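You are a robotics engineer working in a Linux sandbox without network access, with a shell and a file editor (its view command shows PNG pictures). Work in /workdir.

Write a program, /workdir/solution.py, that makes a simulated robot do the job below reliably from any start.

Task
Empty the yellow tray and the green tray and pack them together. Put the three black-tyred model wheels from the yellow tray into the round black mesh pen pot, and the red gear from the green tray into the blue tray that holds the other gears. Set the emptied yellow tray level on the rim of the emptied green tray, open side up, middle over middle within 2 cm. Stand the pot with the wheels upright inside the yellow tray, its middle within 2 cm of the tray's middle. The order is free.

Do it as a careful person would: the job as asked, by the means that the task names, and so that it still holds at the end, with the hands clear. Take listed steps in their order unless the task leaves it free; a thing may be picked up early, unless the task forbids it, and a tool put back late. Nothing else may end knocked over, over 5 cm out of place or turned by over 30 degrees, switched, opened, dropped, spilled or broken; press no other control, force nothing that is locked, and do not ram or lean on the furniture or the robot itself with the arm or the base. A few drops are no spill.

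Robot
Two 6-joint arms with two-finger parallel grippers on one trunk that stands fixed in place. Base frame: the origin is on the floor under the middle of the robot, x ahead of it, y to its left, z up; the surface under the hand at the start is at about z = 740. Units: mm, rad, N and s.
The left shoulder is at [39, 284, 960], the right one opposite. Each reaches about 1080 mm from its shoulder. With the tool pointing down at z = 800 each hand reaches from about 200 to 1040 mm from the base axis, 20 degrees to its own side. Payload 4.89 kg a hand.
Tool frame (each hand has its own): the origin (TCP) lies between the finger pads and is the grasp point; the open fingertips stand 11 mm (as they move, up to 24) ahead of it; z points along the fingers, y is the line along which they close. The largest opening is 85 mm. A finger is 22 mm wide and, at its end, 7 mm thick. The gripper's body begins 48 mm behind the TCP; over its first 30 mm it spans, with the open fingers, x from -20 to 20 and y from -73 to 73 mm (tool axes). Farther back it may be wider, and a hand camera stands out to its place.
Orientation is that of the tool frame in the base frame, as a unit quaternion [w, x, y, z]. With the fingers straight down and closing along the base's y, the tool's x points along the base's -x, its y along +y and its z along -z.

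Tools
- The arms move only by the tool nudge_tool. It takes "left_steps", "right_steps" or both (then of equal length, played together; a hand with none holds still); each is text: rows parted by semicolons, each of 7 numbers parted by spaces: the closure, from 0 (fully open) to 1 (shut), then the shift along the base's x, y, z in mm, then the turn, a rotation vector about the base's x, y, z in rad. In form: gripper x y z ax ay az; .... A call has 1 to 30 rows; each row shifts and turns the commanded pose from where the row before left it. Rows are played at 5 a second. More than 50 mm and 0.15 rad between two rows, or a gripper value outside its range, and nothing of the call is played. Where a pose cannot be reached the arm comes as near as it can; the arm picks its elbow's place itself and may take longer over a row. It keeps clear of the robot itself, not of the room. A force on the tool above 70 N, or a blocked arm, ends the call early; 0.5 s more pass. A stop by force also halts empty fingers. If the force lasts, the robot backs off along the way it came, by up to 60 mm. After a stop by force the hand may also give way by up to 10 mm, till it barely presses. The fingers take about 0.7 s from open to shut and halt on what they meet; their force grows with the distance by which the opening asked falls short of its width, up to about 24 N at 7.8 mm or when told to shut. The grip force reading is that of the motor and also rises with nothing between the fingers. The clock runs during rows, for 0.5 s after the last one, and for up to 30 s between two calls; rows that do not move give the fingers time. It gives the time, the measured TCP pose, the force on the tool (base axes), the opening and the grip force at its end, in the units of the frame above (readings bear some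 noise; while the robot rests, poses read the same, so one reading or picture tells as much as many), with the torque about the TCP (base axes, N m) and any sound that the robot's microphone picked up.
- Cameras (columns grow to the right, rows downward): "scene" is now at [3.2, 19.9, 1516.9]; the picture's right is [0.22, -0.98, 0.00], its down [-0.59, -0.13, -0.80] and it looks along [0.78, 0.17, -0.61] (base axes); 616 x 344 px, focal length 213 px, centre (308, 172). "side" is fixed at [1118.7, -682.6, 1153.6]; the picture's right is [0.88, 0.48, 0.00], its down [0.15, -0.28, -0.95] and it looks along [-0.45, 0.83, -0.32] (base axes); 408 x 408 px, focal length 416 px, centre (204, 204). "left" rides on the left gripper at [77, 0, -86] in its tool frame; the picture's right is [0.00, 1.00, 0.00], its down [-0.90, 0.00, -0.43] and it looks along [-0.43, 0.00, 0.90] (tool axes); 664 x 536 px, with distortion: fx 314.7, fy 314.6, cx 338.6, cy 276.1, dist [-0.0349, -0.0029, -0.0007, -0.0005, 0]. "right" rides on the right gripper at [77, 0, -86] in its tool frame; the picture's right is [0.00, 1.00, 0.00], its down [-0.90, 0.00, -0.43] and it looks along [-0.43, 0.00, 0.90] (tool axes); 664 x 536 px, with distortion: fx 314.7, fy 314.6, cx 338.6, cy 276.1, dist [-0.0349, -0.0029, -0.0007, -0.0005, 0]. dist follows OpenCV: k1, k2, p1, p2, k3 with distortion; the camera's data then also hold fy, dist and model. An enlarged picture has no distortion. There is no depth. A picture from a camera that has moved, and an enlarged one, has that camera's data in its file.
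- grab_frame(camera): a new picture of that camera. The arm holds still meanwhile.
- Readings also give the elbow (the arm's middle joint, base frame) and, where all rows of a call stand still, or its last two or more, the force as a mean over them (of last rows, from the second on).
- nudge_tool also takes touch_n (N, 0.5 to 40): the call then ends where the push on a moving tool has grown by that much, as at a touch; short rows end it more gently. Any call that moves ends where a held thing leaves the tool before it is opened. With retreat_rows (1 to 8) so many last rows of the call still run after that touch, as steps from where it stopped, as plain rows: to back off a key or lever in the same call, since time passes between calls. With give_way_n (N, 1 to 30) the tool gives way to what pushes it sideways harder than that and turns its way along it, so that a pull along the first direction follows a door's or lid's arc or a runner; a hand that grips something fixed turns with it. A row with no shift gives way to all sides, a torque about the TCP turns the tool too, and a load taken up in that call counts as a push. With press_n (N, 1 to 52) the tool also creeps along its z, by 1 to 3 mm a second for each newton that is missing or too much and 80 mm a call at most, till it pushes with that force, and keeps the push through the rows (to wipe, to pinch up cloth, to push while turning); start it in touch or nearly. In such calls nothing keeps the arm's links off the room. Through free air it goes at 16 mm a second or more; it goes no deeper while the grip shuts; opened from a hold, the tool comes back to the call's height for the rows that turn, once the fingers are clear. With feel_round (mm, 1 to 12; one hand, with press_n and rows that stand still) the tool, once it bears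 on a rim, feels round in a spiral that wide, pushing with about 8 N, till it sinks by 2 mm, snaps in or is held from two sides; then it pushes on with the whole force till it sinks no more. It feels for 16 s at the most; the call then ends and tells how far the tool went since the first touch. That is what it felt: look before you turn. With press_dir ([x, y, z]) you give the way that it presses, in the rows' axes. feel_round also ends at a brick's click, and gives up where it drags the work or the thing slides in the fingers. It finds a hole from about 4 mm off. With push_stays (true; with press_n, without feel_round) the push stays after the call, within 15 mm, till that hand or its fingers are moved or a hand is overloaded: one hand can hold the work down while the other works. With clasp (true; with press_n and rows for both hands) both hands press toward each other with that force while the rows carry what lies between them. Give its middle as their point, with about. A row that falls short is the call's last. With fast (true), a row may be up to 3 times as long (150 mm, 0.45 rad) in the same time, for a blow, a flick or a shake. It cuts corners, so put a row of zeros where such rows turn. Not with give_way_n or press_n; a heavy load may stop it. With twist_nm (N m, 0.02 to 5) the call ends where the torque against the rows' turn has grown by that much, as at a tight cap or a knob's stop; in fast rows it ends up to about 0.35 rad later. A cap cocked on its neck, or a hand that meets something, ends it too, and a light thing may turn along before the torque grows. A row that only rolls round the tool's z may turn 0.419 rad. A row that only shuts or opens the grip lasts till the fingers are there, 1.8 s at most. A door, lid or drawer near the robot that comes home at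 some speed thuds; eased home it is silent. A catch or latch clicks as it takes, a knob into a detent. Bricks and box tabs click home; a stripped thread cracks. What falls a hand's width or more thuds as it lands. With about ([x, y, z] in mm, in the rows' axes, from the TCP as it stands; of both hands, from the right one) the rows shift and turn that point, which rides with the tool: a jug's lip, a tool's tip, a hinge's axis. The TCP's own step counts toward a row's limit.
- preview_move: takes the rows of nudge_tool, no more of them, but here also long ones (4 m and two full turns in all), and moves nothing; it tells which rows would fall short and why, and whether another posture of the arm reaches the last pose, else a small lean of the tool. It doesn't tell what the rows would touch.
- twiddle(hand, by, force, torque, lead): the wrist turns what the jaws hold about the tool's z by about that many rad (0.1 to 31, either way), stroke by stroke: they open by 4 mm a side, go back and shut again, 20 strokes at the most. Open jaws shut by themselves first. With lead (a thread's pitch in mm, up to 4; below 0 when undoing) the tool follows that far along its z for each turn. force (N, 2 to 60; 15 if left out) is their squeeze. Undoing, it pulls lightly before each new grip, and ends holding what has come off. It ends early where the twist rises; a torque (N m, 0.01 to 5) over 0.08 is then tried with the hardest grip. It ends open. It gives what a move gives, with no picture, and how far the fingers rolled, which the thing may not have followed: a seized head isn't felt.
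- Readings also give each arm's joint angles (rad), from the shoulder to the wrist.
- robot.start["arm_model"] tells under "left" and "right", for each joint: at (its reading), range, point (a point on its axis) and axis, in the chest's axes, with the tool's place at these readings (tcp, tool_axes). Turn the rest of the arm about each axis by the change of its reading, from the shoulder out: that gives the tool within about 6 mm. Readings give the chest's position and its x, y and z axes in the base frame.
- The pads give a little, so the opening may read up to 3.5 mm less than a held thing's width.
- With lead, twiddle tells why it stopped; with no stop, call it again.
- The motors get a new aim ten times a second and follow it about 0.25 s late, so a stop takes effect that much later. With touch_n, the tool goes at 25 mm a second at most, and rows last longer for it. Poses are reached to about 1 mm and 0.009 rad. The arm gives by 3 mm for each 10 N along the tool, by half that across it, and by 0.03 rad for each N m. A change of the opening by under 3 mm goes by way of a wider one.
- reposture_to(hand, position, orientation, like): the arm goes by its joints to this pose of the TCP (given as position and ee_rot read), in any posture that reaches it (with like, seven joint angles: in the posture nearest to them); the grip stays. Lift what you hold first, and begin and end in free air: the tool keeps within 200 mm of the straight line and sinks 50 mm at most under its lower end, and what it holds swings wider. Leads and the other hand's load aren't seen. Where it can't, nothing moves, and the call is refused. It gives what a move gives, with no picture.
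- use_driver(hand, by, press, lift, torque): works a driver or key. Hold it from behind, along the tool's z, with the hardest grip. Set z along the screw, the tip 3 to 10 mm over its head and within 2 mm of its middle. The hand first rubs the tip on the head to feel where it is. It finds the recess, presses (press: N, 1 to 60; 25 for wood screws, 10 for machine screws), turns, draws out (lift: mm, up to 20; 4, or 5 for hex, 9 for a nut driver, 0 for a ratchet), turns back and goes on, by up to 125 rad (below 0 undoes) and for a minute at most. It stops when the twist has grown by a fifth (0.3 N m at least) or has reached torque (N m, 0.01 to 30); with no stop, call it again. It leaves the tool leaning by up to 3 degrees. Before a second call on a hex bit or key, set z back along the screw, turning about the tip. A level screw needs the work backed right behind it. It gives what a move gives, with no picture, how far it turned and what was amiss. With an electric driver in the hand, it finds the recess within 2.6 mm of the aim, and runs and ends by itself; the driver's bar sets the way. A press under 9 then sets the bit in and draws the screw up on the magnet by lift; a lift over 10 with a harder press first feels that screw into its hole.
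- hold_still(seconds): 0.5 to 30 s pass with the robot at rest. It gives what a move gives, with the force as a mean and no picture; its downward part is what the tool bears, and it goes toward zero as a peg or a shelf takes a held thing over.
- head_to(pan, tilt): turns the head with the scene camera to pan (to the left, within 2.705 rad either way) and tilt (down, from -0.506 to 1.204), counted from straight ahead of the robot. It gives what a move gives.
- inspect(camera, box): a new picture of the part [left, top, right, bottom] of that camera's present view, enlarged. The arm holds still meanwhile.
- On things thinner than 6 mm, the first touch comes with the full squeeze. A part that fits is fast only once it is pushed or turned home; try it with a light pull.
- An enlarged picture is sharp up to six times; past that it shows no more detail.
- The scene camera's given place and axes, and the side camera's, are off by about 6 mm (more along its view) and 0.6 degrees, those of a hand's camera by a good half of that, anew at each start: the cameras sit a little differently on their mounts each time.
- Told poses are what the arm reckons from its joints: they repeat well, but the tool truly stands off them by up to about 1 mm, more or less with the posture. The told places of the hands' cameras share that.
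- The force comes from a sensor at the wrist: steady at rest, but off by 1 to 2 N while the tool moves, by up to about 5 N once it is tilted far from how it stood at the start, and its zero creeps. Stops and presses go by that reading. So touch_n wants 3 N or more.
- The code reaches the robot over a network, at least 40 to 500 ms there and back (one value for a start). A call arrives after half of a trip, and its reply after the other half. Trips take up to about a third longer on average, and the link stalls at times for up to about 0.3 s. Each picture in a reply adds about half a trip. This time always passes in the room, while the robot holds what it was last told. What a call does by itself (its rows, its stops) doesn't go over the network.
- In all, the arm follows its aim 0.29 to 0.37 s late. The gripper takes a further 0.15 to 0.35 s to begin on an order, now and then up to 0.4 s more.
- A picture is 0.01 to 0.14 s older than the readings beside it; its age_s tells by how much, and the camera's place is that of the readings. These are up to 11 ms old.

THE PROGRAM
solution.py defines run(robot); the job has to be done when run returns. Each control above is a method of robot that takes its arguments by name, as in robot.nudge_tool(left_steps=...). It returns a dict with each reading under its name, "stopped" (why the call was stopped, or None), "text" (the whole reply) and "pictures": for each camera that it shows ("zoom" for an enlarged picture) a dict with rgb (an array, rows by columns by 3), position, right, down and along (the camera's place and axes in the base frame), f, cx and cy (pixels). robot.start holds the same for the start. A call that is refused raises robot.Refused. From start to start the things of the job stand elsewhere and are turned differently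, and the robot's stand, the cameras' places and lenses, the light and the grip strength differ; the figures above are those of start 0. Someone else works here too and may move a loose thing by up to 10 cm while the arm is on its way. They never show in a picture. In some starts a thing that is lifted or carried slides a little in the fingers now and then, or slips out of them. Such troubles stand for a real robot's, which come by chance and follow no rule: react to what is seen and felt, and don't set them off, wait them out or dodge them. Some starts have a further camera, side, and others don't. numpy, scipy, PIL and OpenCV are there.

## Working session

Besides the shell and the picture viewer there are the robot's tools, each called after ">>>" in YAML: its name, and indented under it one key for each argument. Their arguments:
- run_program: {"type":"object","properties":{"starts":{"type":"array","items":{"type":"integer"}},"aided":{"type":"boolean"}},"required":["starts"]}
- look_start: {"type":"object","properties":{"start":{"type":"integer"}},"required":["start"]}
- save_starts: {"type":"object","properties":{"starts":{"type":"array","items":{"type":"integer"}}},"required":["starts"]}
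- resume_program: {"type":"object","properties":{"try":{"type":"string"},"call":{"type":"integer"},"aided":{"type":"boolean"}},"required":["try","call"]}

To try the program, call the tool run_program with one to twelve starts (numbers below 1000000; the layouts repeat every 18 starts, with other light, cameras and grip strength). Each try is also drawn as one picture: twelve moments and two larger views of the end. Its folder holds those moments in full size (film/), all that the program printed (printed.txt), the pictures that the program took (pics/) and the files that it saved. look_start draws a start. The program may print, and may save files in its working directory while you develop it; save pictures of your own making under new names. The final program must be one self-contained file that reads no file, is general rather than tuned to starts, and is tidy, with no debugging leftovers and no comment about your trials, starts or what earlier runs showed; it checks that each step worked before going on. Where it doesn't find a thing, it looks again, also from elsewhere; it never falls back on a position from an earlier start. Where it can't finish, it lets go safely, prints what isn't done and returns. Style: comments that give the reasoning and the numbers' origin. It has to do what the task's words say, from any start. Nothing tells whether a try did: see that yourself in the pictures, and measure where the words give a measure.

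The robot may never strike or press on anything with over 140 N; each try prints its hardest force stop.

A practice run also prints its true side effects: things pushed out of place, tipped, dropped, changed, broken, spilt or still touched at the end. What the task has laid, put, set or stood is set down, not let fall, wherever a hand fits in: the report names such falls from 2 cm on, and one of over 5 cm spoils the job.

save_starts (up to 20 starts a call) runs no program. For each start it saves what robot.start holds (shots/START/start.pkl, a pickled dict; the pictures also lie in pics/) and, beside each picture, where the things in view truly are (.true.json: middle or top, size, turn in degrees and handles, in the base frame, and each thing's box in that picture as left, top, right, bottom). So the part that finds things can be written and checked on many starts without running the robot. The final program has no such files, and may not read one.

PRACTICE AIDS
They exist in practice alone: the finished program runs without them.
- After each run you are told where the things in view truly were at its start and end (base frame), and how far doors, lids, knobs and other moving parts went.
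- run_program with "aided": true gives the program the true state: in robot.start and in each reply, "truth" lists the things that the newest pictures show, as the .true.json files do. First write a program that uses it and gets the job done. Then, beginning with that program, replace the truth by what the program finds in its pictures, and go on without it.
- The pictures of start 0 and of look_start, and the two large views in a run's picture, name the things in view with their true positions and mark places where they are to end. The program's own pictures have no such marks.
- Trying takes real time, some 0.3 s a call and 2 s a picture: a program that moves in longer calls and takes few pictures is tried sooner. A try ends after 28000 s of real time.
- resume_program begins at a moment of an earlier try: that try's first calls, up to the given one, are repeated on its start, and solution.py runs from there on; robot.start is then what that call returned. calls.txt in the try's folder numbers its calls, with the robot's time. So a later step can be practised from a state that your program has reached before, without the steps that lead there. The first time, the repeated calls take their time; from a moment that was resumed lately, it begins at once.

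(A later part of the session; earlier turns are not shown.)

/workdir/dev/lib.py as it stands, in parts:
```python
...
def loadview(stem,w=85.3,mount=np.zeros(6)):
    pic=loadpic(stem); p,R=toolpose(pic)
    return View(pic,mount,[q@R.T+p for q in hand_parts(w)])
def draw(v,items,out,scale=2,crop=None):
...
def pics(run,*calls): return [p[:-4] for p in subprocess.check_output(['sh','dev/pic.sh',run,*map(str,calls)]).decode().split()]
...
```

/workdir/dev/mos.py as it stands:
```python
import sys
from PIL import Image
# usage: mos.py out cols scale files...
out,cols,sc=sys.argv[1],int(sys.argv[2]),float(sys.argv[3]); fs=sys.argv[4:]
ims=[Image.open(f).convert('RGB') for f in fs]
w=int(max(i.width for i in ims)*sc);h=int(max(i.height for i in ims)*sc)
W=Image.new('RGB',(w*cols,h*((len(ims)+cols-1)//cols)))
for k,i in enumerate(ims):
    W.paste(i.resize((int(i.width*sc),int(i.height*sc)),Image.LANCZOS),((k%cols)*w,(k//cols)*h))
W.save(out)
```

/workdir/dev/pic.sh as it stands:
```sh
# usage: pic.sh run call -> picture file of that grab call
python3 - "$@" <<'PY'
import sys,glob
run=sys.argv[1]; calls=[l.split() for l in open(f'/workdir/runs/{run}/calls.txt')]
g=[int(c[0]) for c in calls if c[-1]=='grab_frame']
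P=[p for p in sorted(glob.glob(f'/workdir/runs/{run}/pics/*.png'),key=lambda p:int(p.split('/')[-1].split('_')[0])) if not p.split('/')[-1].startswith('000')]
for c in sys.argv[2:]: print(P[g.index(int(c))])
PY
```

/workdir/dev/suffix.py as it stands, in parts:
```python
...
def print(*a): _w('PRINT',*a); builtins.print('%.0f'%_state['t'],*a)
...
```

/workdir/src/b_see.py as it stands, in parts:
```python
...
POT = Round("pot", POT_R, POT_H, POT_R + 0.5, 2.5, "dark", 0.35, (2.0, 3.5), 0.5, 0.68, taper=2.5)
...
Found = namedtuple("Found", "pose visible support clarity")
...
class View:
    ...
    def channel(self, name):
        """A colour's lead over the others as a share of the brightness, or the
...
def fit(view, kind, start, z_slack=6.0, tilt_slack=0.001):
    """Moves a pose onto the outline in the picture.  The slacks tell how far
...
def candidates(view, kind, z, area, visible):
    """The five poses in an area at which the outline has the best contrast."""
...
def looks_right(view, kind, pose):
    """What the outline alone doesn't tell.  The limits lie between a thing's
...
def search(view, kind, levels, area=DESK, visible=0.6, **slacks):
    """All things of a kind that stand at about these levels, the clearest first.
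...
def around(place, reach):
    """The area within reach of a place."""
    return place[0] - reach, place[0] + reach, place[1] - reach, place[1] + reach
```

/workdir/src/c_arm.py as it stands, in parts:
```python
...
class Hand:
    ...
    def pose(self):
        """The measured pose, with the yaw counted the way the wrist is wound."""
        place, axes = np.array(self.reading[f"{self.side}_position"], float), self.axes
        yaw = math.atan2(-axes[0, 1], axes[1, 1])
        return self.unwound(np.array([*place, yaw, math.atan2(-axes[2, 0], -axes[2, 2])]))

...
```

>>> run_program:
  starts: [302,303,304,305,306,307,317,315,314,319,312,308]

```text
start 302: the program ran to its end; ended at 327 s after 156 calls; force stops 0; side effects: none; picture: runs/021_start302/film.png
truly, at the start (base frame, mm): model wheel middle [716.0, 100.0, 755.0], turned -52.0 degrees; pen pot middle [651.0, -333.0, 789.0], turned 113.0 degrees; model wheel middle [664.0, 40.0, 755.0], turned -58.0 degrees; model wheel middle [716.0, -20.0, 755.0], turned -62.0 degrees; thirty-six-tooth gear middle [690.0, 300.0, 747.0], turned -90.0 degrees; gears tray top [938.0, 48.0, 743.0], turned 79.0 degrees; wheels tray middle [690.0, 40.0, 760.0], turned -90.0 degrees; spare gears tray middle [690.0, 300.0, 760.0], turned -90.0 degrees; wheels tray top [690.0, 40.0, 743.0], turned -90.0 degrees
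truly, at the end (base frame, mm): model wheel middle [686.0, 300.0, 843.0], turned -51.0 degrees; pen pot middle [686.0, 299.0, 833.0], turned 113.0 degrees; model wheel middle [686.0, 298.0, 799.0], turned -62.0 degrees; model wheel middle [681.0, 303.0, 821.0], turned -60.0 degrees; thirty-six-tooth gear middle [932.0, 93.0, 750.0], turned -105.0 degrees; gears tray top [938.0, 48.0, 743.0], turned 79.0 degrees; wheels tray middle [687.0, 300.0, 800.0], turned -75.0 degrees; spare gears tray middle [690.0, 300.0, 760.0], turned -90.0 degrees; wheels tray top [687.0, 300.0, 783.0], turned -75.0 degrees
truly, parts that move: generator crank turns from 0 (shut) to 360 (open) degrees: -0 at the start, -0 to -0 on the way, -0 at the end; generator pinion turns from 0 (shut) to 360 (open) degrees: 0 at the start, 0 to 0 on the way, 0 at the end; top drawer slides from 0 (shut) to 380 (open) mm: 0 at the start, 0 to 0 on the way, 0 at the end; kitchen scale tare button slides from 0 (shut) to 2 (open) mm: -0 at the start, -0 to -0 on the way, -0 at the end; middle drawer slides from 0 (shut) to 380 (open) mm: 0 at the start, 0 to 0 on the way, 0 at the end; charger lid turns from 0 (shut) to 110 (open) degrees: -0 at the start, -0 to -0 on the way, -0 at the end; main mouse second button slides from 0 (shut) to 1 (open) mm: -0 at the start, -0 to -0 on the way, -0 at the end; main mouse wheel turns from 0 (shut) to 360 (open) degrees: -0 at the start, -0 to -0 on the way, -0 at the end
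Done.

start 303: the program ran to its end; ended at 362 s after 158 calls; force stops 0; side effects: none; picture: runs/021_start303/film.png
truly, at the start (base frame, mm): model wheel middle [816.0, 50.0, 755.0], turned -52.0 degrees; pen pot middle [865.0, -437.0, 789.0], turned 13.0 degrees; model wheel middle [764.0, -10.0, 755.0], turned -58.0 degrees; model wheel middle [816.0, -70.0, 755.0], turned -62.0 degrees; thirty-six-tooth gear middle [790.0, 250.0, 747.0], turned -90.0 degrees; gears tray top [990.0, -6.0, 743.0], turned 102.0 degrees; wheels tray middle [790.0, -10.0, 760.0], turned -90.0 degrees; spare gears tray middle [790.0, 250.0, 760.0], turned -90.0 degrees; wheels tray top [790.0, -10.0, 743.0], turned -90.0 degrees
truly, at the end (base frame, mm): model wheel middle [791.0, 249.0, 843.0], turned -28.0 degrees; pen pot middle [790.0, 248.0, 833.0], turned 36.0 degrees; model wheel middle [789.0, 249.0, 799.0], turned -39.0 degrees; model wheel middle [792.0, 256.0, 821.0], turned -36.0 degrees; thirty-six-tooth gear middle [966.0, 35.0, 747.0], turned -81.0 degrees; gears tray top [990.0, -6.0, 743.0], turned 102.0 degrees; wheels tray middle [790.0, 250.0, 800.0], turned -105.0 degrees; spare gears tray middle [790.0, 250.0, 760.0], turned -90.0 degrees; wheels tray top [790.0, 250.0, 783.0], turned -105.0 degrees
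truly, parts that move: generator crank turns from 0 (shut) to 360 (open) degrees: -0 at the start, -0 to -0 on the way, -0 at the end; generator pinion turns from 0 (shut) to 360 (open) degrees: 0 at the start, 0 to 0 on the way, 0 at the end; kitchen scale tare button slides from 0 (shut) to 2 (open) mm: -0 at the start, -0 to -0 on the way, -0 at the end; top drawer slides from 0 (shut) to 380 (open) mm: 0 at the start, 0 to 0 on the way, 0 at the end; charger lid turns from 0 (shut) to 110 (open) degrees: -0 at the start, -0 to -0 on the way, -0 at the end; eject button slides from 0 (shut) to 2 (open) mm: -0 at the start, -0 to -0 on the way, -0 at the end; tower power button slides from 0 (shut) to 2 (open) mm: -0 at the start, -0 to -0 on the way, -0 at the end
Done.

start 304: the program ran to its end; ended at 327 s after 151 calls; force stops 0; side effects: none; picture: runs/021_start304/film.png
truly, at the start (base frame, mm): model wheel middle [716.0, 50.0, 755.0], turned -52.0 degrees; pen pot middle [702.0, -405.0, 789.0], turned 129.0 degrees; model wheel middle [664.0, -10.0, 755.0], turned -58.0 degrees; model wheel middle [716.0, -70.0, 755.0], turned -62.0 degrees; thirty-six-tooth gear middle [690.0, 250.0, 747.0], turned -90.0 degrees; gears tray top [882.0, 65.0, 743.0], turned 172.0 degrees; wheels tray middle [690.0, -10.0, 760.0], turned -90.0 degrees; spare gears tray middle [690.0, 250.0, 760.0], turned -90.0 degrees; wheels tray top [690.0, -10.0, 743.0], turned -90.0 degrees
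truly, at the end (base frame, mm): model wheel middle [690.0, 250.0, 843.0], turned -46.0 degrees; pen pot middle [691.0, 250.0, 833.0], turned 134.0 degrees; model wheel middle [691.0, 250.0, 799.0], turned -56.0 degrees; model wheel middle [689.0, 249.0, 821.0], turned -56.0 degrees; thirty-six-tooth gear middle [830.0, 58.0, 750.0], turned -101.0 degrees; gears tray top [882.0, 65.0, 743.0], turned 172.0 degrees; wheels tray middle [690.0, 250.0, 800.0], turned -105.0 degrees; spare gears tray middle [690.0, 250.0, 760.0], turned -90.0 degrees; wheels tray top [690.0, 250.0, 783.0], turned -105.0 degrees; main mouse middle [716.0, 624.0, 761.0], turned -48.0 degrees; programming lead plug middle [831.0, 669.0, 968.0], turned -90.0 degrees; hard mouse pad middle [687.0, 643.0, 741.0], turned -87.0 degrees
truly, parts that move: generator crank turns from 0 (shut) to 360 (open) degrees: -0 at the start, -0 to -0 on the way, -0 at the end; generator pinion turns from 0 (shut) to 360 (open) degrees: 0 at the start, 0 to 0 on the way, 0 at the end; top drawer slides from 0 (shut) to 380 (open) mm: 0 at the start, 0 to 0 on the way, 0 at the end; kitchen scale tare button slides from 0 (shut) to 2 (open) mm: -0 at the start, -0 to -0 on the way, -0 at the end; middle drawer slides from 0 (shut) to 380 (open) mm: 0 at the start, 0 to 0 on the way, 0 at the end; charger lid turns from 0 (shut) to 110 (open) degrees: -0 at the start, -0 to -0 on the way, -0 at the end; main mouse second button slides from 0 (shut) to 1 (open) mm: -0 at the start, -0 to -0 on the way, -0 at the end
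Done.

start 305: the program ran to its end; ended at 324 s after 156 calls; force stops 0; side effects: none; picture: runs/021_start305/film.png
truly, at the start (base frame, mm): model wheel middle [716.0, 100.0, 755.0], turned -52.0 degrees; pen pot middle [689.0, -329.0, 789.0], turned 63.0 degrees; model wheel middle [664.0, 40.0, 755.0], turned -58.0 degrees; model wheel middle [716.0, -20.0, 755.0], turned -62.0 degrees; thirty-six-tooth gear middle [690.0, 300.0, 747.0], turned -90.0 degrees; gears tray top [925.0, 29.0, 743.0], turned 39.0 degrees; wheels tray middle [690.0, 40.0, 760.0], turned -90.0 degrees; spare gears tray middle [690.0, 300.0, 760.0], turned -90.0 degrees; wheels tray top [690.0, 40.0, 743.0], turned -90.0 degrees
truly, at the end (base frame, mm): model wheel middle [691.0, 303.0, 821.0], turned -47.0 degrees; pen pot middle [693.0, 300.0, 833.0], turned 64.0 degrees; model wheel middle [695.0, 298.0, 799.0], turned -61.0 degrees; model wheel middle [697.0, 305.0, 843.0], turned -60.0 degrees; thirty-six-tooth gear middle [952.0, 70.0, 747.0], turned 54.0 degrees; gears tray top [925.0, 29.0, 743.0], turned 39.0 degrees; wheels tray middle [692.0, 300.0, 800.0], turned -74.0 degrees; spare gears tray middle [690.0, 300.0, 760.0], turned -90.0 degrees; wheels tray top [692.0, 300.0, 783.0], turned -74.0 degrees
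truly, parts that move: generator crank turns from 0 (shut) to 360 (open) degrees: -0 at the start, -0 to -0 on the way, -0 at the end; generator pinion turns from 0 (shut) to 360 (open) degrees: 0 at the start, 0 to 0 on the way, 0 at the end; top drawer slides from 0 (shut) to 380 (open) mm: 0 at the start, 0 to 0 on the way, 0 at the end; kitchen scale tare button slides from 0 (shut) to 2 (open) mm: -0 at the start, -0 to -0 on the way, -0 at the end; charger lid turns from 0 (shut) to 110 (open) degrees: -0 at the start, -0 to -0 on the way, -0 at the end; tower power button slides from 0 (shut) to 2 (open) mm: -0 at the start, -0 to -0 on the way, -0 at the end; main mouse second button slides from 0 (shut) to 1 (open) mm: -0 at the start, -0 to -0 on the way, -0 at the end
Done.

start 306: the program ran to its end; ended at 389 s after 164 calls; force stops 0; side effects: none; picture: runs/021_start306/film.png
truly, at the start (base frame, mm): model wheel middle [766.0, 50.0, 755.0], turned -52.0 degrees; pen pot middle [802.0, -217.0, 789.0], turned -161.0 degrees; model wheel middle [714.0, -10.0, 755.0], turned -58.0 degrees; model wheel middle [766.0, -70.0, 755.0], turned -62.0 degrees; thirty-six-tooth gear middle [740.0, 250.0, 747.0], turned -90.0 degrees; gears tray top [968.0, 105.0, 743.0], turned -45.0 degrees; wheels tray middle [740.0, -10.0, 760.0], turned -90.0 degrees; spare gears tray middle [740.0, 250.0, 760.0], turned -90.0 degrees; wheels tray top [740.0, -10.0, 743.0], turned -90.0 degrees; forty-tooth gear middle [905.0, 126.0, 747.0], turned -81.0 degrees; fifteen-hole beam middle [928.0, 334.0, 749.0], turned -88.0 degrees; twenty-tooth gear middle [948.0, 168.0, 747.0], turned -66.0 degrees
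truly, at the end (base frame, mm): model wheel middle [735.0, 255.0, 821.0], turned -45.0 degrees; pen pot middle [741.0, 250.0, 833.0], turned -161.0 degrees; model wheel middle [737.0, 252.0, 799.0], turned -59.0 degrees; model wheel middle [739.0, 252.0, 843.0], turned -60.0 degrees; thirty-six-tooth gear middle [1022.0, 77.0, 747.0], turned -96.0 degrees; gears tray top [968.0, 105.0, 743.0], turned -45.0 degrees; wheels tray middle [740.0, 250.0, 800.0], turned -75.0 degrees; spare gears tray middle [740.0, 250.0, 760.0], turned -90.0 degrees; wheels tray top [740.0, 250.0, 783.0], turned -75.0 degrees
truly, parts that move: generator crank turns from 0 (shut) to 360 (open) degrees: -0 at the start, -0 to -0 on the way, -0 at the end; kitchen scale tare button slides from 0 (shut) to 2 (open) mm: -0 at the start, -0 to -0 on the way, -0 at the end; charger lid turns from 0 (shut) to 110 (open) degrees: -0 at the start, -0 to -0 on the way, -0 at the end; main mouse second button slides from 0 (shut) to 1 (open) mm: -0 at the start, -0 to -0 on the way, -0 at the end; top drawer slides from 0 (shut) to 380 (open) mm: 0 at the start, 0 to 0 on the way, 0 at the end
Setback: the red gear is no longer where it was seen.
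Done.

start 307: the program ran to its end; ended at 362 s after 152 calls; force stops 0; side effects: none; picture: runs/021_start307/film.png
truly, at the start (base frame, mm): model wheel middle [766.0, 100.0, 755.0], turned -52.0 degrees; pen pot middle [770.0, -338.0, 789.0], turned 109.0 degrees; model wheel middle [714.0, 40.0, 755.0], turned -58.0 degrees; model wheel middle [766.0, -20.0, 755.0], turned -62.0 degrees; thirty-six-tooth gear middle [740.0, 300.0, 747.0], turned -90.0 degrees; gears tray top [969.0, 128.0, 743.0], turned -49.0 degrees; wheels tray middle [740.0, 40.0, 760.0], turned -90.0 degrees; spare gears tray middle [740.0, 300.0, 760.0], turned -90.0 degrees; wheels tray top [740.0, 40.0, 743.0], turned -90.0 degrees
truly, at the end (base frame, mm): model wheel middle [749.0, 298.0, 821.0], turned -29.0 degrees; pen pot middle [742.0, 300.0, 833.0], turned 130.0 degrees; model wheel middle [743.0, 299.0, 799.0], turned -39.0 degrees; model wheel middle [744.0, 299.0, 843.0], turned -40.0 degrees; thirty-six-tooth gear middle [1015.0, 101.0, 747.0], turned 61.0 degrees; gears tray top [969.0, 128.0, 743.0], turned -49.0 degrees; wheels tray middle [741.0, 300.0, 800.0], turned -75.0 degrees; spare gears tray middle [740.0, 300.0, 760.0], turned -90.0 degrees; wheels tray top [741.0, 300.0, 783.0], turned -75.0 degrees
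truly, parts that move: generator crank turns from 0 (shut) to 360 (open) degrees: -0 at the start, -0 to -0 on the way, -0 at the end; generator pinion turns from 0 (shut) to 360 (open) degrees: 0 at the start, 0 to 0 on the way, 0 at the end; kitchen scale tare button slides from 0 (shut) to 2 (open) mm: -0 at the start, -0 to -0 on the way, -0 at the end; top drawer slides from 0 (shut) to 380 (open) mm: 0 at the start, 0 to 0 on the way, 0 at the end; middle drawer slides from 0 (shut) to 380 (open) mm: 0 at the start, 0 to 0 on the way, 0 at the end; charger lid turns from 0 (shut) to 110 (open) degrees: -0 at the start, -0 to -0 on the way, -0 at the end; main mouse second button slides from 0 (shut) to 1 (open) mm: -0 at the start, -0 to -0 on the way, -0 at the end; main mouse wheel turns from 0 (shut) to 360 (open) degrees: -0 at the start, -0 to -0 on the way, -0 at the end
Done.

start 317: the program ran to its end; ended at 330 s after 154 calls; force stops 0; side effects: none; picture: runs/021_start317/film.png
truly, at the start (base frame, mm): model wheel middle [766.0, 50.0, 755.0], turned -52.0 degrees; pen pot middle [884.0, -80.0, 789.0], turned 2.0 degrees; model wheel middle [714.0, -10.0, 755.0], turned -58.0 degrees; model wheel middle [766.0, -70.0, 755.0], turned -62.0 degrees; thirty-six-tooth gear middle [740.0, 250.0, 747.0], turned -90.0 degrees; gears tray top [928.0, 136.0, 743.0], turned 8.0 degrees; wheels tray middle [740.0, -10.0, 760.0], turned -90.0 degrees; spare gears tray middle [740.0, 250.0, 760.0], turned -90.0 degrees; wheels tray top [740.0, -10.0, 743.0], turned -90.0 degrees
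truly, at the end (base frame, mm): model wheel middle [734.0, 252.0, 843.0], turned -51.0 degrees; pen pot middle [740.0, 248.0, 833.0], turned 1.0 degrees; model wheel middle [742.0, 245.0, 799.0], turned -61.0 degrees; model wheel middle [744.0, 249.0, 821.0], turned -61.0 degrees; thirty-six-tooth gear middle [975.0, 158.0, 747.0], turned 103.0 degrees; gears tray top [928.0, 136.0, 743.0], turned 8.0 degrees; wheels tray middle [739.0, 249.0, 800.0], turned -105.0 degrees; spare gears tray middle [740.0, 250.0, 760.0], turned -90.0 degrees; wheels tray top [739.0, 249.0, 783.0], turned -105.0 degrees
truly, parts that move: charger lid turns from 0 (shut) to 110 (open) degrees: -0 at the start, -0 to -0 on the way, -0 at the end; eject button slides from 0 (shut) to 2 (open) mm: -0 at the start, -0 to -0 on the way, -0 at the end
Done.

start 315: the program ran to its end; ended at 396 s after 187 calls; force stops 0; side effects: none; picture: runs/021_start315/film.png
truly, at the start (base frame, mm): model wheel middle [766.0, 100.0, 755.0], turned -52.0 degrees; pen pot middle [667.0, -167.0, 789.0], turned -106.0 degrees; model wheel middle [714.0, 40.0, 755.0], turned -58.0 degrees; model wheel middle [766.0, -20.0, 755.0], turned -62.0 degrees; thirty-six-tooth gear middle [740.0, 300.0, 747.0], turned -90.0 degrees; gears tray top [976.0, 156.0, 743.0], turned -113.0 degrees; wheels tray middle [740.0, 40.0, 760.0], turned -90.0 degrees; spare gears tray middle [740.0, 300.0, 760.0], turned -90.0 degrees; wheels tray top [740.0, 40.0, 743.0], turned -90.0 degrees
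truly, at the end (base frame, mm): model wheel middle [739.0, 300.0, 843.0], turned -51.0 degrees; pen pot middle [740.0, 300.0, 833.0], turned -105.0 degrees; model wheel middle [738.0, 299.0, 799.0], turned -56.0 degrees; model wheel middle [740.0, 300.0, 821.0], turned -60.0 degrees; thirty-six-tooth gear middle [977.0, 102.0, 747.0], turned 39.0 degrees; gears tray top [976.0, 156.0, 743.0], turned -113.0 degrees; wheels tray middle [740.0, 300.0, 800.0], turned -104.0 degrees; spare gears tray middle [740.0, 300.0, 760.0], turned -90.0 degrees; wheels tray top [740.0, 300.0, 783.0], turned -104.0 degrees
truly, parts that move: generator crank turns from 0 (shut) to 360 (open) degrees: -0 at the start, -0 to -0 on the way, -0 at the end; top drawer slides from 0 (shut) to 380 (open) mm: 0 at the start, 0 to 0 on the way, 0 at the end; charger lid turns from 0 (shut) to 110 (open) degrees: -0 at the start, -0 to -0 on the way, -0 at the end; eject button slides from 0 (shut) to 2 (open) mm: -0 at the start, -0 to -0 on the way, -0 at the end
Done.

start 314: the program ran to its end; ended at 349 s after 151 calls; force stops 0; side effects: none; picture: runs/021_start314/film.png
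truly, at the start (base frame, mm): model wheel middle [816.0, 50.0, 755.0], turned -52.0 degrees; pen pot middle [935.0, -131.0, 789.0], turned -130.0 degrees; model wheel middle [764.0, -10.0, 755.0], turned -58.0 degrees; model wheel middle [816.0, -70.0, 755.0], turned -62.0 degrees; thirty-six-tooth gear middle [790.0, 250.0, 747.0], turned -90.0 degrees; gears tray top [1025.0, 67.0, 743.0], turned -143.0 degrees; wheels tray middle [790.0, -10.0, 760.0], turned -90.0 degrees; spare gears tray middle [790.0, 250.0, 760.0], turned -90.0 degrees; wheels tray top [790.0, -10.0, 743.0], turned -90.0 degrees
truly, at the end (base frame, mm): model wheel middle [794.0, 253.0, 843.0], turned -52.0 degrees; pen pot middle [791.0, 249.0, 833.0], turned -124.0 degrees; model wheel middle [788.0, 246.0, 799.0], turned 152.0 degrees; model wheel middle [795.0, 245.0, 821.0], turned -32.0 degrees; thirty-six-tooth gear middle [992.0, 32.0, 750.0], turned 38.0 degrees; gears tray top [1025.0, 67.0, 743.0], turned -143.0 degrees; wheels tray middle [790.0, 249.0, 800.0], turned -75.0 degrees; spare gears tray middle [791.0, 250.0, 760.0], turned -90.0 degrees; wheels tray top [790.0, 249.0, 783.0], turned -75.0 degrees
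truly, parts that move: charger lid turns from 0 (shut) to 110 (open) degrees: -0 at the start, -0 to -0 on the way, -0 at the end; main mouse second button slides from 0 (shut) to 1 (open) mm: -0 at the start, -0 to -0 on the way, -0 at the end; main mouse wheel turns from 0 (shut) to 360 (open) degrees: -0 at the start, -0 to -0 on the way, -0 at the end
Done.

start 319: the program ran to its end; ended at 342 s after 158 calls; force stops 0; side effects: none; picture: runs/021_start319/film.png
truly, at the start (base frame, mm): model wheel middle [766.0, 100.0, 755.0], turned -52.0 degrees; pen pot middle [770.0, -331.0, 789.0], turned 130.0 degrees; model wheel middle [714.0, 40.0, 755.0], turned -58.0 degrees; model wheel middle [766.0, -20.0, 755.0], turned -62.0 degrees; thirty-six-tooth gear middle [740.0, 300.0, 747.0], turned -90.0 degrees; gears tray top [947.0, 102.0, 743.0], turned -40.0 degrees; wheels tray middle [740.0, 40.0, 760.0], turned -90.0 degrees; spare gears tray middle [740.0, 300.0, 760.0], turned -90.0 degrees; wheels tray top [740.0, 40.0, 743.0], turned -90.0 degrees; nine-hole beam middle [910.0, -210.0, 745.0], turned -28.0 degrees; generator crank middle [1013.0, -450.0, 823.0], turned to -0.0 degrees (shut 0.0, open 360.0)
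truly, at the end (base frame, mm): model wheel middle [742.0, 298.0, 843.0], turned -26.0 degrees; pen pot middle [744.0, 301.0, 833.0], turned 155.0 degrees; model wheel middle [744.0, 301.0, 799.0], turned -37.0 degrees; model wheel middle [743.0, 293.0, 821.0], turned -37.0 degrees; thirty-six-tooth gear middle [1004.0, 80.0, 747.0], turned -102.0 degrees; gears tray top [947.0, 102.0, 743.0], turned -40.0 degrees; wheels tray middle [742.0, 301.0, 800.0], turned -75.0 degrees; spare gears tray middle [741.0, 300.0, 760.0], turned -90.0 degrees; wheels tray top [742.0, 301.0, 783.0], turned -75.0 degrees
truly, parts that move: generator crank turns from 0 (shut) to 360 (open) degrees: -0 at the start, -0 to -0 on the way, -0 at the end; generator pinion turns from 0 (shut) to 360 (open) degrees: 0 at the start, 0 to 0 on the way, 0 at the end; kitchen scale tare button slides from 0 (shut) to 2 (open) mm: -0 at the start, -0 to -0 on the way, -0 at the end; top drawer slides from 0 (shut) to 380 (open) mm: 0 at the start, 0 to 0 on the way, 0 at the end; middle drawer slides from 0 (shut) to 380 (open) mm: 0 at the start, 0 to 0 on the way, 0 at the end; charger lid turns from 0 (shut) to 110 (open) degrees: -0 at the start, -0 to -0 on the way, -0 at the end; main mouse second button slides from 0 (shut) to 1 (open) mm: -0 at the start, -0 to -0 on the way, -0 at the end; main mouse wheel turns from 0 (shut) to 360 (open) degrees: -0 at the start, -0 to -0 on the way, -0 at the end
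Done.

start 312: the program ran to its end; ended at 337 s after 155 calls; force stops 0; side effects: none; picture: runs/021_start312/film.png
truly, at the start (base frame, mm): model wheel middle [716.0, 50.0, 755.0], turned -52.0 degrees; pen pot middle [823.0, -381.0, 789.0], turned 161.0 degrees; model wheel middle [664.0, -10.0, 755.0], turned -58.0 degrees; model wheel middle [716.0, -70.0, 755.0], turned -62.0 degrees; thirty-six-tooth gear middle [690.0, 250.0, 747.0], turned -90.0 degrees; gears tray top [881.0, -91.0, 743.0], turned -7.0 degrees; wheels tray middle [690.0, -10.0, 760.0], turned -90.0 degrees; spare gears tray middle [690.0, 250.0, 760.0], turned -90.0 degrees; wheels tray top [690.0, -10.0, 743.0], turned -90.0 degrees; fifteen-hole beam middle [878.0, 334.0, 749.0], turned -88.0 degrees; memory stick middle [834.0, 434.0, 744.0], turned -70.0 degrees; nine-hole beam middle [860.0, -260.0, 745.0], turned -28.0 degrees
truly, at the end (base frame, mm): model wheel middle [689.0, 245.0, 843.0], turned -50.0 degrees; pen pot middle [689.0, 247.0, 833.0], turned 161.0 degrees; model wheel middle [690.0, 247.0, 799.0], turned -62.0 degrees; model wheel middle [689.0, 248.0, 821.0], turned -62.0 degrees; thirty-six-tooth gear middle [938.0, -81.0, 747.0], turned -92.0 degrees; gears tray top [881.0, -91.0, 743.0], turned -7.0 degrees; wheels tray middle [690.0, 249.0, 800.0], turned -75.0 degrees; spare gears tray middle [690.0, 250.0, 760.0], turned -90.0 degrees; wheels tray top [690.0, 249.0, 783.0], turned -75.0 degrees; main mouse middle [716.0, 624.0, 761.0], turned -48.0 degrees; programming lead plug middle [831.0, 669.0, 968.0], turned -90.0 degrees; hard mouse pad middle [687.0, 643.0, 741.0], turned -87.0 degrees
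truly, parts that move: generator crank turns from 0 (shut) to 360 (open) degrees: -0 at the start, -0 to -0 on the way, -0 at the end; generator pinion turns from 0 (shut) to 360 (open) degrees: 0 at the start, 0 to 0 on the way, 0 at the end; kitchen scale tare button slides from 0 (shut) to 2 (open) mm: -0 at the start, -0 to -0 on the way, -0 at the end; top drawer slides from 0 (shut) to 380 (open) mm: 0 at the start, 0 to 0 on the way, 0 at the end; main mouse second button slides from 0 (shut) to 1 (open) mm: -0 at the start, -0 to -0 on the way, -0 at the end; disc tray slides from 0 (shut) to 140 (open) mm: 0 at the start, 0 to 0 on the way, 0 at the end; main mouse wheel turns from 0 (shut) to 360 (open) degrees: -0 at the start, -0 to -0 on the way, -0 at the end
Done.

start 308: the program ran to its end; ended at 382 s after 172 calls; force stops 0; side effects: none; picture: runs/021_start308/film.png
truly, at the start (base frame, mm): model wheel middle [716.0, 50.0, 755.0], turned -52.0 degrees; pen pot middle [700.0, -318.0, 789.0], turned -67.0 degrees; model wheel middle [664.0, -10.0, 755.0], turned -58.0 degrees; model wheel middle [716.0, -70.0, 755.0], turned -62.0 degrees; thirty-six-tooth gear middle [690.0, 250.0, 747.0], turned -90.0 degrees; gears tray top [948.0, -95.0, 743.0], turned 151.0 degrees; wheels tray middle [690.0, -10.0, 760.0], turned -90.0 degrees; spare gears tray middle [690.0, 250.0, 760.0], turned -90.0 degrees; wheels tray top [690.0, -10.0, 743.0], turned -90.0 degrees; nine-hole beam middle [860.0, -260.0, 745.0], turned -28.0 degrees; fifteen-hole beam middle [878.0, 334.0, 749.0], turned -88.0 degrees; memory stick middle [834.0, 434.0, 744.0], turned -70.0 degrees; eleven-hole beam middle [906.0, 340.0, 749.0],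 turned -91.0 degrees; beams tray middle [920.0, 340.0, 760.0], turned -90.0 degrees; thirteen-hole beam middle [934.0, 349.0, 749.0], turned -91.0 degrees; generator crank middle [963.0, -500.0, 823.0], turned to -0.0 degrees (shut 0.0, open 360.0)
truly, at the end (base frame, mm): model wheel middle [688.0, 246.0, 843.0], turned -54.0 degrees; pen pot middle [690.0, 249.0, 833.0], turned -71.0 degrees; model wheel middle [688.0, 250.0, 799.0], turned -64.0 degrees; model wheel middle [684.0, 246.0, 821.0], turned -71.0 degrees; thirty-six-tooth gear middle [899.0, -85.0, 747.0], turned 52.0 degrees; gears tray top [948.0, -95.0, 743.0], turned 151.0 degrees; wheels tray middle [690.0, 250.0, 800.0], turned -75.0 degrees; spare gears tray middle [690.0, 250.0, 760.0], turned -90.0 degrees; wheels tray top [690.0, 250.0, 783.0], turned -75.0 degrees; main mouse middle [716.0, 624.0, 761.0], turned -48.0 degrees; programming lead plug middle [832.0, 669.0, 968.0], turned -90.0 degrees; hard mouse pad middle [687.0, 643.0, 741.0], turned -87.0 degrees
truly, parts that move: generator crank turns from 0 (shut) to 360 (open) degrees: -0 at the start, -0 to -0 on the way, -0 at the end; generator pinion turns from 0 (shut) to 360 (open) degrees: 0 at the start, 0 to 0 on the way, 0 at the end; top drawer slides from 0 (shut) to 380 (open) mm: 0 at the start, 0 to 0 on the way, 0 at the end; disc tray slides from 0 (shut) to 140 (open) mm: 0 at the start, 0 to 0 on the way, 0 at the end; main mouse second button slides from 0 (shut) to 1 (open) mm: -0 at the start, -0 to -0 on the way, -0 at the end; main mouse wheel turns from 0 (shut) to 360 (open) degrees: -0 at the start, -0 to -0 on the way, -0 at the end; charger lid turns from 0 (shut) to 110 (open) degrees: -0 at the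 start, -0 to -0 on the way, -0 at the end
Setback: the yellow tray has slipped out of the fingers.
Done.
```

```bash
cd /workdir && python3 - <<'EOF'
import glob,json,subprocess
for run in ('021_start306','021_start315','021_start308'):
    calls=[l.split() for l in open(f'runs/{run}/calls.txt')]
    g=[c for c in calls if c[-1]=='grab_frame']
    P=[p for p in sorted(glob.glob(f'runs/{run}/pics/*.png'),key=lambda p:int(p.split('/')[-1].split('_')[0])) if not p.split('/')[-1].startswith('000')]
    print(run,len(g),len(P))
    print(' '.join('%s@%s%s(%d,%d,%d)'%(c[0],c[1].split('.')[0],p.split('_')[-1][0],*json.load(open(p[:-4]+'.json'))['position']) for c,p in list(zip(g,P))[25:]))
EOF
```

```text
021_start306 57 57
70@160r(744,-156,980) 75@170r(799,-219,1052) 77@173r(738,-11,1068) 80@184l(966,104,1070) 82@188l(740,249,965) 84@191l(741,249,1070) 86@197l(662,254,908) 88@203l(965,104,1068) 90@207l(739,250,964) 92@210l(739,249,1070) 94@216l(663,255,906) 100@231l(903,100,880) 107@249l(966,104,1069) 109@253l(1009,95,974) 111@257l(738,-10,1069) 113@261l(739,249,1069) 116@270l(674,66,907) 120@280l(719,323,933) 127@294l(739,250,1109) 129@298l(495,369,953) 132@306r(800,-218,1051) 135@316l(799,-218,1051) 137@323l(696,-149,941) 142@339l(657,303,991) 148@353l(739,251,1096) 150@356l(740,250,1096) 152@358l(738,250,1109) 154@365l(968,105,1069) 156@369l(999,75,964) 158@373l(738,250,1110) 160@379l(496,369,955) 162@383l(740,251,1096)
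021_start315 63 63
68@137r(740,42,1069) 70@143r(706,34,907) 78@161r(616,-223,982) 83@170r(667,-164,1053) 85@174r(740,41,1070) 88@184l(971,156,1070) 90@188l(736,298,965) 92@190l(737,302,1069) 94@196l(664,298,907) 100@212l(1001,69,942) 102@215l(959,121,1062) 104@218l(1003,69,943) 111@232l(977,154,1069) 113@235l(978,101,974) 115@238l(741,40,1070) 117@242l(740,298,1069) 120@251l(679,113,906) 124@261l(720,370,933) 126@264l(854,380,1034) 128@267l(760,372,933) 135@279l(740,298,1109) 137@286l(520,140,955) 140@293r(668,-164,1053) 143@302l(666,-166,1052) 145@305l(584,-110,965) 150@321l(680,343,1016) 156@333l(742,300,1096) 158@336l(738,290,1052) 160@339l(642,297,1009) 165@351l(666,297,1016) 171@363l(743,297,1097) 173@366l(740,298,1096) 175@368l(741,299,1109) 177@374l(977,154,1069) 179@378l(978,100,964) 181@381l(742,298,1109) 183@387l(521,140,953) 185@390l(737,291,1053)
021_start308 57 57
70@149r(642,-382,980) 75@158r(698,-320,1052) 77@161r(686,-12,1068) 80@172l(924,-79,1068) 82@176l(688,245,965) 84@179l(688,243,1069) 86@185l(611,254,907) 92@201l(924,-113,943) 99@215l(925,-76,1068) 102@225r(897,-88,973) 105@234l(688,-11,1069) 107@238l(688,250,1070) 109@243l(623,63,906) 116@256l(704,47,1139) 118@259l(687,-12,1069) 120@263l(688,250,1069) 122@266l(622,64,907) 126@276l(668,323,932) 133@288l(688,249,1110) 135@292l(445,369,953) 138@299r(697,-319,1051) 140@301r(698,-320,1051) 142@304r(582,-312,949) 147@320r(596,252,999) 154@338l(688,249,1096) 156@340l(688,248,1097) 158@343l(687,248,1109) 160@350l(925,-77,1069) 163@360r(898,-87,964) 166@368l(687,247,1109) 168@372l(444,369,954) 170@376l(688,248,1096)
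```

```bash
cd /workdir && python3 dev/mos.py dev/m.png 4 0.6 $(sh dev/pic.sh 021_start306 82 86 90 94) $(sh dev/pic.sh 021_start315 100 102 124 126 150 156 160 165) $(sh dev/pic.sh 021_start308 109 116 118 126)
```

```text
(no output)
```

View /workdir/dev/m.png

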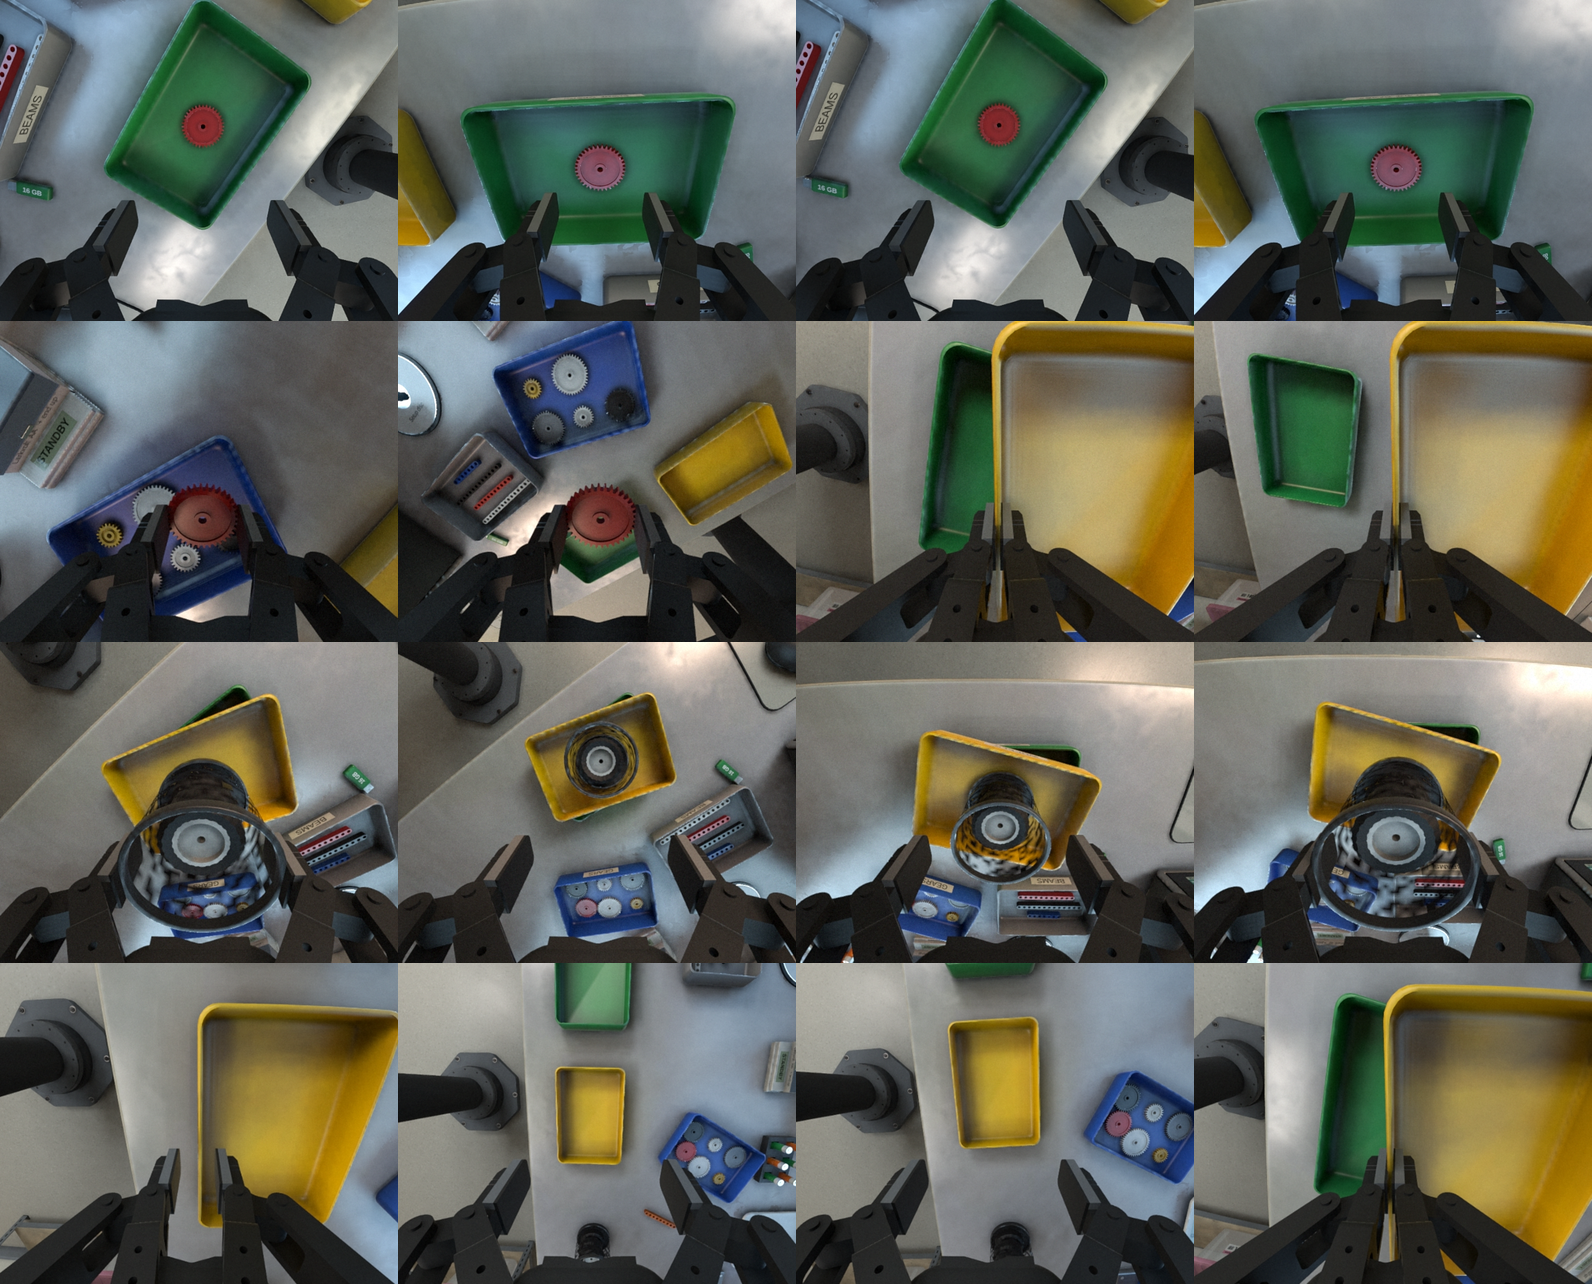

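```bash
cd /workdir && cat > /tmp/p.py <<'EOF'
exec(open('/workdir/dev/lib.py').read())
for c in (156,158,171,173,185):
    v=loadview(pics('021_start315',c)[0]); print('call',c)
    for z in (740,784):
        for p in candidates(v,POT,z,around([740,300],125),0.6):
            f=fit(v,POT,p)
            if f.support>0.55: print('  ',z,f.pose[:3].round(1),'vis %.2f sup %.2f cl %.2f'%f[1:],looks_right(v,POT,f.pose))
v=loadview(pics('021_start315',156)[0]); F=search(v,POT,[740],around([740,300],125))+search(v,POT,[784],around([740,300],125))
draw(v,[(POT,p) for p in F],'dev/m.png',4,(220,90,460,320))
EOF
python3 /tmp/p.py
```

```text
call 156
   740 [735.3 293.7 745.8] vis 1.00 sup 0.57 cl 0.75 True
   784 [739.5 300.9 786.9] vis 1.00 sup 0.81 cl 0.45 True
call 158
   740 [735.8 292.9 742.6] vis 1.00 sup 0.69 cl 0.73 True
   784 [739.6 300.6 786.8] vis 1.00 sup 0.82 cl 0.54 True
call 171
   740 [735.  291.1 744.8] vis 1.00 sup 0.65 cl 0.61 True
   784 [736.8 298.7 787.5] vis 1.00 sup 0.86 cl 0.58 True
call 173
   740 [734.  291.  745.9] vis 1.00 sup 0.68 cl 0.69 True
   784 [737.2 298.4 786.6] vis 1.00 sup 0.83 cl 0.49 True
call 185
   740 [733.9 287.4 744.6] vis 1.00 sup 0.74 cl 0.60 True
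   784 [737.6 295.8 786.5] vis 1.00 sup 0.79 cl 0.56 True
```

View /workdir/dev/m.png

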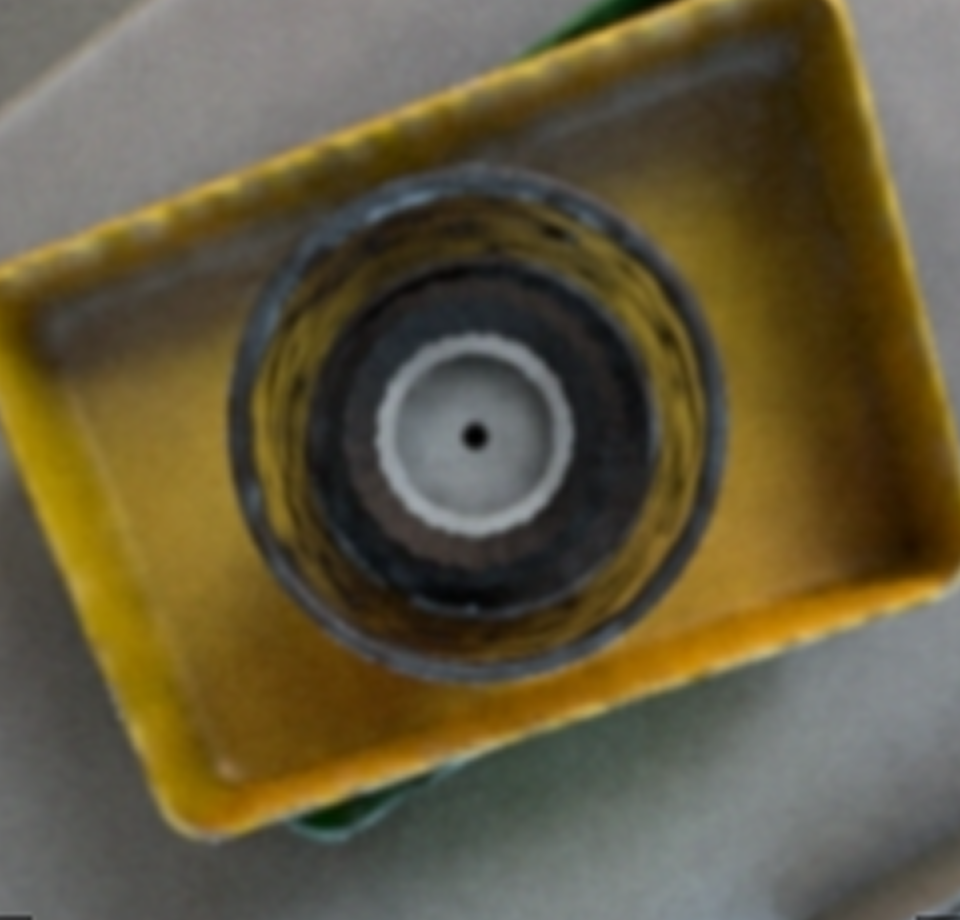

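```bash
cd /workdir && cat > dev/evalpot.py <<'EOF'
exec(open('/workdir/dev/lib.py').read())
cv2.setNumThreads(0)
K=[float(k) for k in sys.argv[1].split(',')]; R={k:[] for k in K}
for run in sys.argv[2:]:
    if 'Done.' not in open(run+'/printed.txt').read(): continue
    p=sorted(glob.glob(run+'/pics/*.png'),key=lambda p:int(p.split('/')[-1].split('_')[0]))[-1][:-4]
    v=loadview(p); base=-np.log(v.rgb.max(axis=2)+8); line=run[5:]
    for k in K:
        v.channels['dark']=(base-k*v.channel('yellow')).astype(np.float32); row=[]
        for z in (784,740):
            F=[fit(v,POT,q) for q in candidates(v,POT,z,around(v.place,60),0.6)]
            F=[f for f in F if looks_right(v,POT,f.pose)]
            f=max(F,key=lambda f:f.support+f.clarity) if F else Found(0,0,0,0); row+=[f.support,f.clarity]
        R[k].append(row); line+=' | %.2f %.2f / %.2f %.2f'%tuple(row)
    if R[K[0]][-1][1]<0.8 or sum(R[K[0]][-1][:2])-sum(R[K[0]][-1][2:])<0.3: print(line)
for k in K:
    a=np.array(R[k]); print(k,len(a),'sup',np.percentile(a[:,0],[0,10,50]).round(2),'cl',np.percentile(a[:,1],[0,10,50]).round(2),'lead',np.percentile(a[:,0]+a[:,1]-a[:,2]-a[:,3],[0,10,50]).round(2))
EOF
export OMP_NUM_THREADS=1; python3 dev/evalpot.py 0,1.5,3 runs/01[3-9]_* runs/02*
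```

```text
013_start1 | 0.78 0.62 / 0.74 0.63 | 0.86 0.81 / 0.71 0.46 | 0.94 0.92 / 0.69 0.28
013_start2 | 1.00 0.79 / 0.72 0.63 | 1.00 0.88 / 0.68 0.49 | 0.92 0.99 / 0.54 0.29
013_start7 | 0.89 0.69 / 0.60 0.63 | 0.93 0.88 / 0.47 0.50 | 0.99 0.96 / 0.50 0.44
014_start10 | 0.85 0.65 / 0.60 0.44 | 0.85 0.84 / 0.65 0.32 | 0.89 0.94 / 0.60 0.20
014_start13 | 0.93 0.77 / 0.72 0.54 | 0.94 0.92 / 0.54 0.33 | 0.90 1.00 / 0.56 0.38
015_start15 | 0.76 0.58 / 0.68 0.46 | 0.83 0.74 / 0.72 0.28 | 0.86 0.85 / 0.75 0.20
015_start16 | 0.85 0.60 / 0.71 0.61 | 0.86 0.81 / 0.69 0.52 | 0.88 0.92 / 0.69 0.44
016_start17 | 0.83 0.66 / 0.69 0.66 | 0.88 0.85 / 0.64 0.45 | 0.90 0.92 / 0.65 0.46
017_start104 | 0.89 0.79 / 0.56 0.60 | 0.83 0.93 / 0.51 0.54 | 0.90 0.98 / 0.53 0.49
018_start0 | 0.85 0.70 / 0.65 0.73 | 0.85 0.91 / 0.65 0.69 | 0.92 0.96 / 0.65 0.57
018_start16 | 0.86 0.59 / 0.74 0.57 | 0.89 0.78 / 0.72 0.46 | 0.89 0.95 / 0.69 0.35
018_start9 | 1.00 0.74 / 0.65 0.38 | 1.00 0.91 / 0.54 0.16 | 1.00 1.00 / 0.56 0.14
019_start7 | 0.89 0.57 / 0.57 0.72 | 0.92 0.81 / 0.56 0.68 | 0.96 0.95 / 0.53 0.44
020_start205 | 0.92 0.59 / 0.72 0.40 | 0.92 0.81 / 0.64 0.14 | 0.90 0.94 / 0.64 0.13
020_start206 | 0.90 0.74 / 0.60 0.50 | 0.92 0.93 / 0.58 0.34 | 1.00 1.00 / 0.64 0.41
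020_start210 | 0.92 0.71 / 0.72 0.79 | 0.90 0.93 / 0.71 0.76 | 0.92 0.99 / 0.68 0.60
021_start302 | 0.83 0.73 / 0.69 0.43 | 0.92 0.96 / 0.71 0.45 | 0.99 1.00 / 0.65 0.41
021_start303 | 0.86 0.64 / 0.47 0.66 | 0.90 0.79 / 0.50 0.45 | 0.96 0.91 / 0.50 0.39
021_start304 | 0.78 0.53 / 0.78 0.43 | 0.81 0.73 / 0.74 0.26 | 0.88 0.87 / 0.56 0.30
021_start306 | 0.85 0.73 / 0.72 0.56 | 0.94 0.93 / 0.64 0.40 | 0.97 0.98 / 0.62 0.26
021_start315 | 0.79 0.56 / 0.72 0.60 | 0.96 0.94 / 0.65 0.52 | 0.99 0.98 / 0.65 0.37
021_start317 | 0.83 0.57 / 0.71 0.57 | 0.86 0.75 / 0.72 0.40 | 0.90 0.87 / 0.71 0.31
0.0 58 sup [0.76 0.83 0.93] cl [0.53 0.59 0.87] lead [0.03 0.14 0.67]
1.5 58 sup [0.81 0.86 0.94] cl [0.73 0.81 1.  ] lead [0.36 0.5  0.95]
3.0 58 sup [0.86 0.9  0.99] cl [0.85 0.92 1.  ] lead [0.62 0.75 1.08]
```

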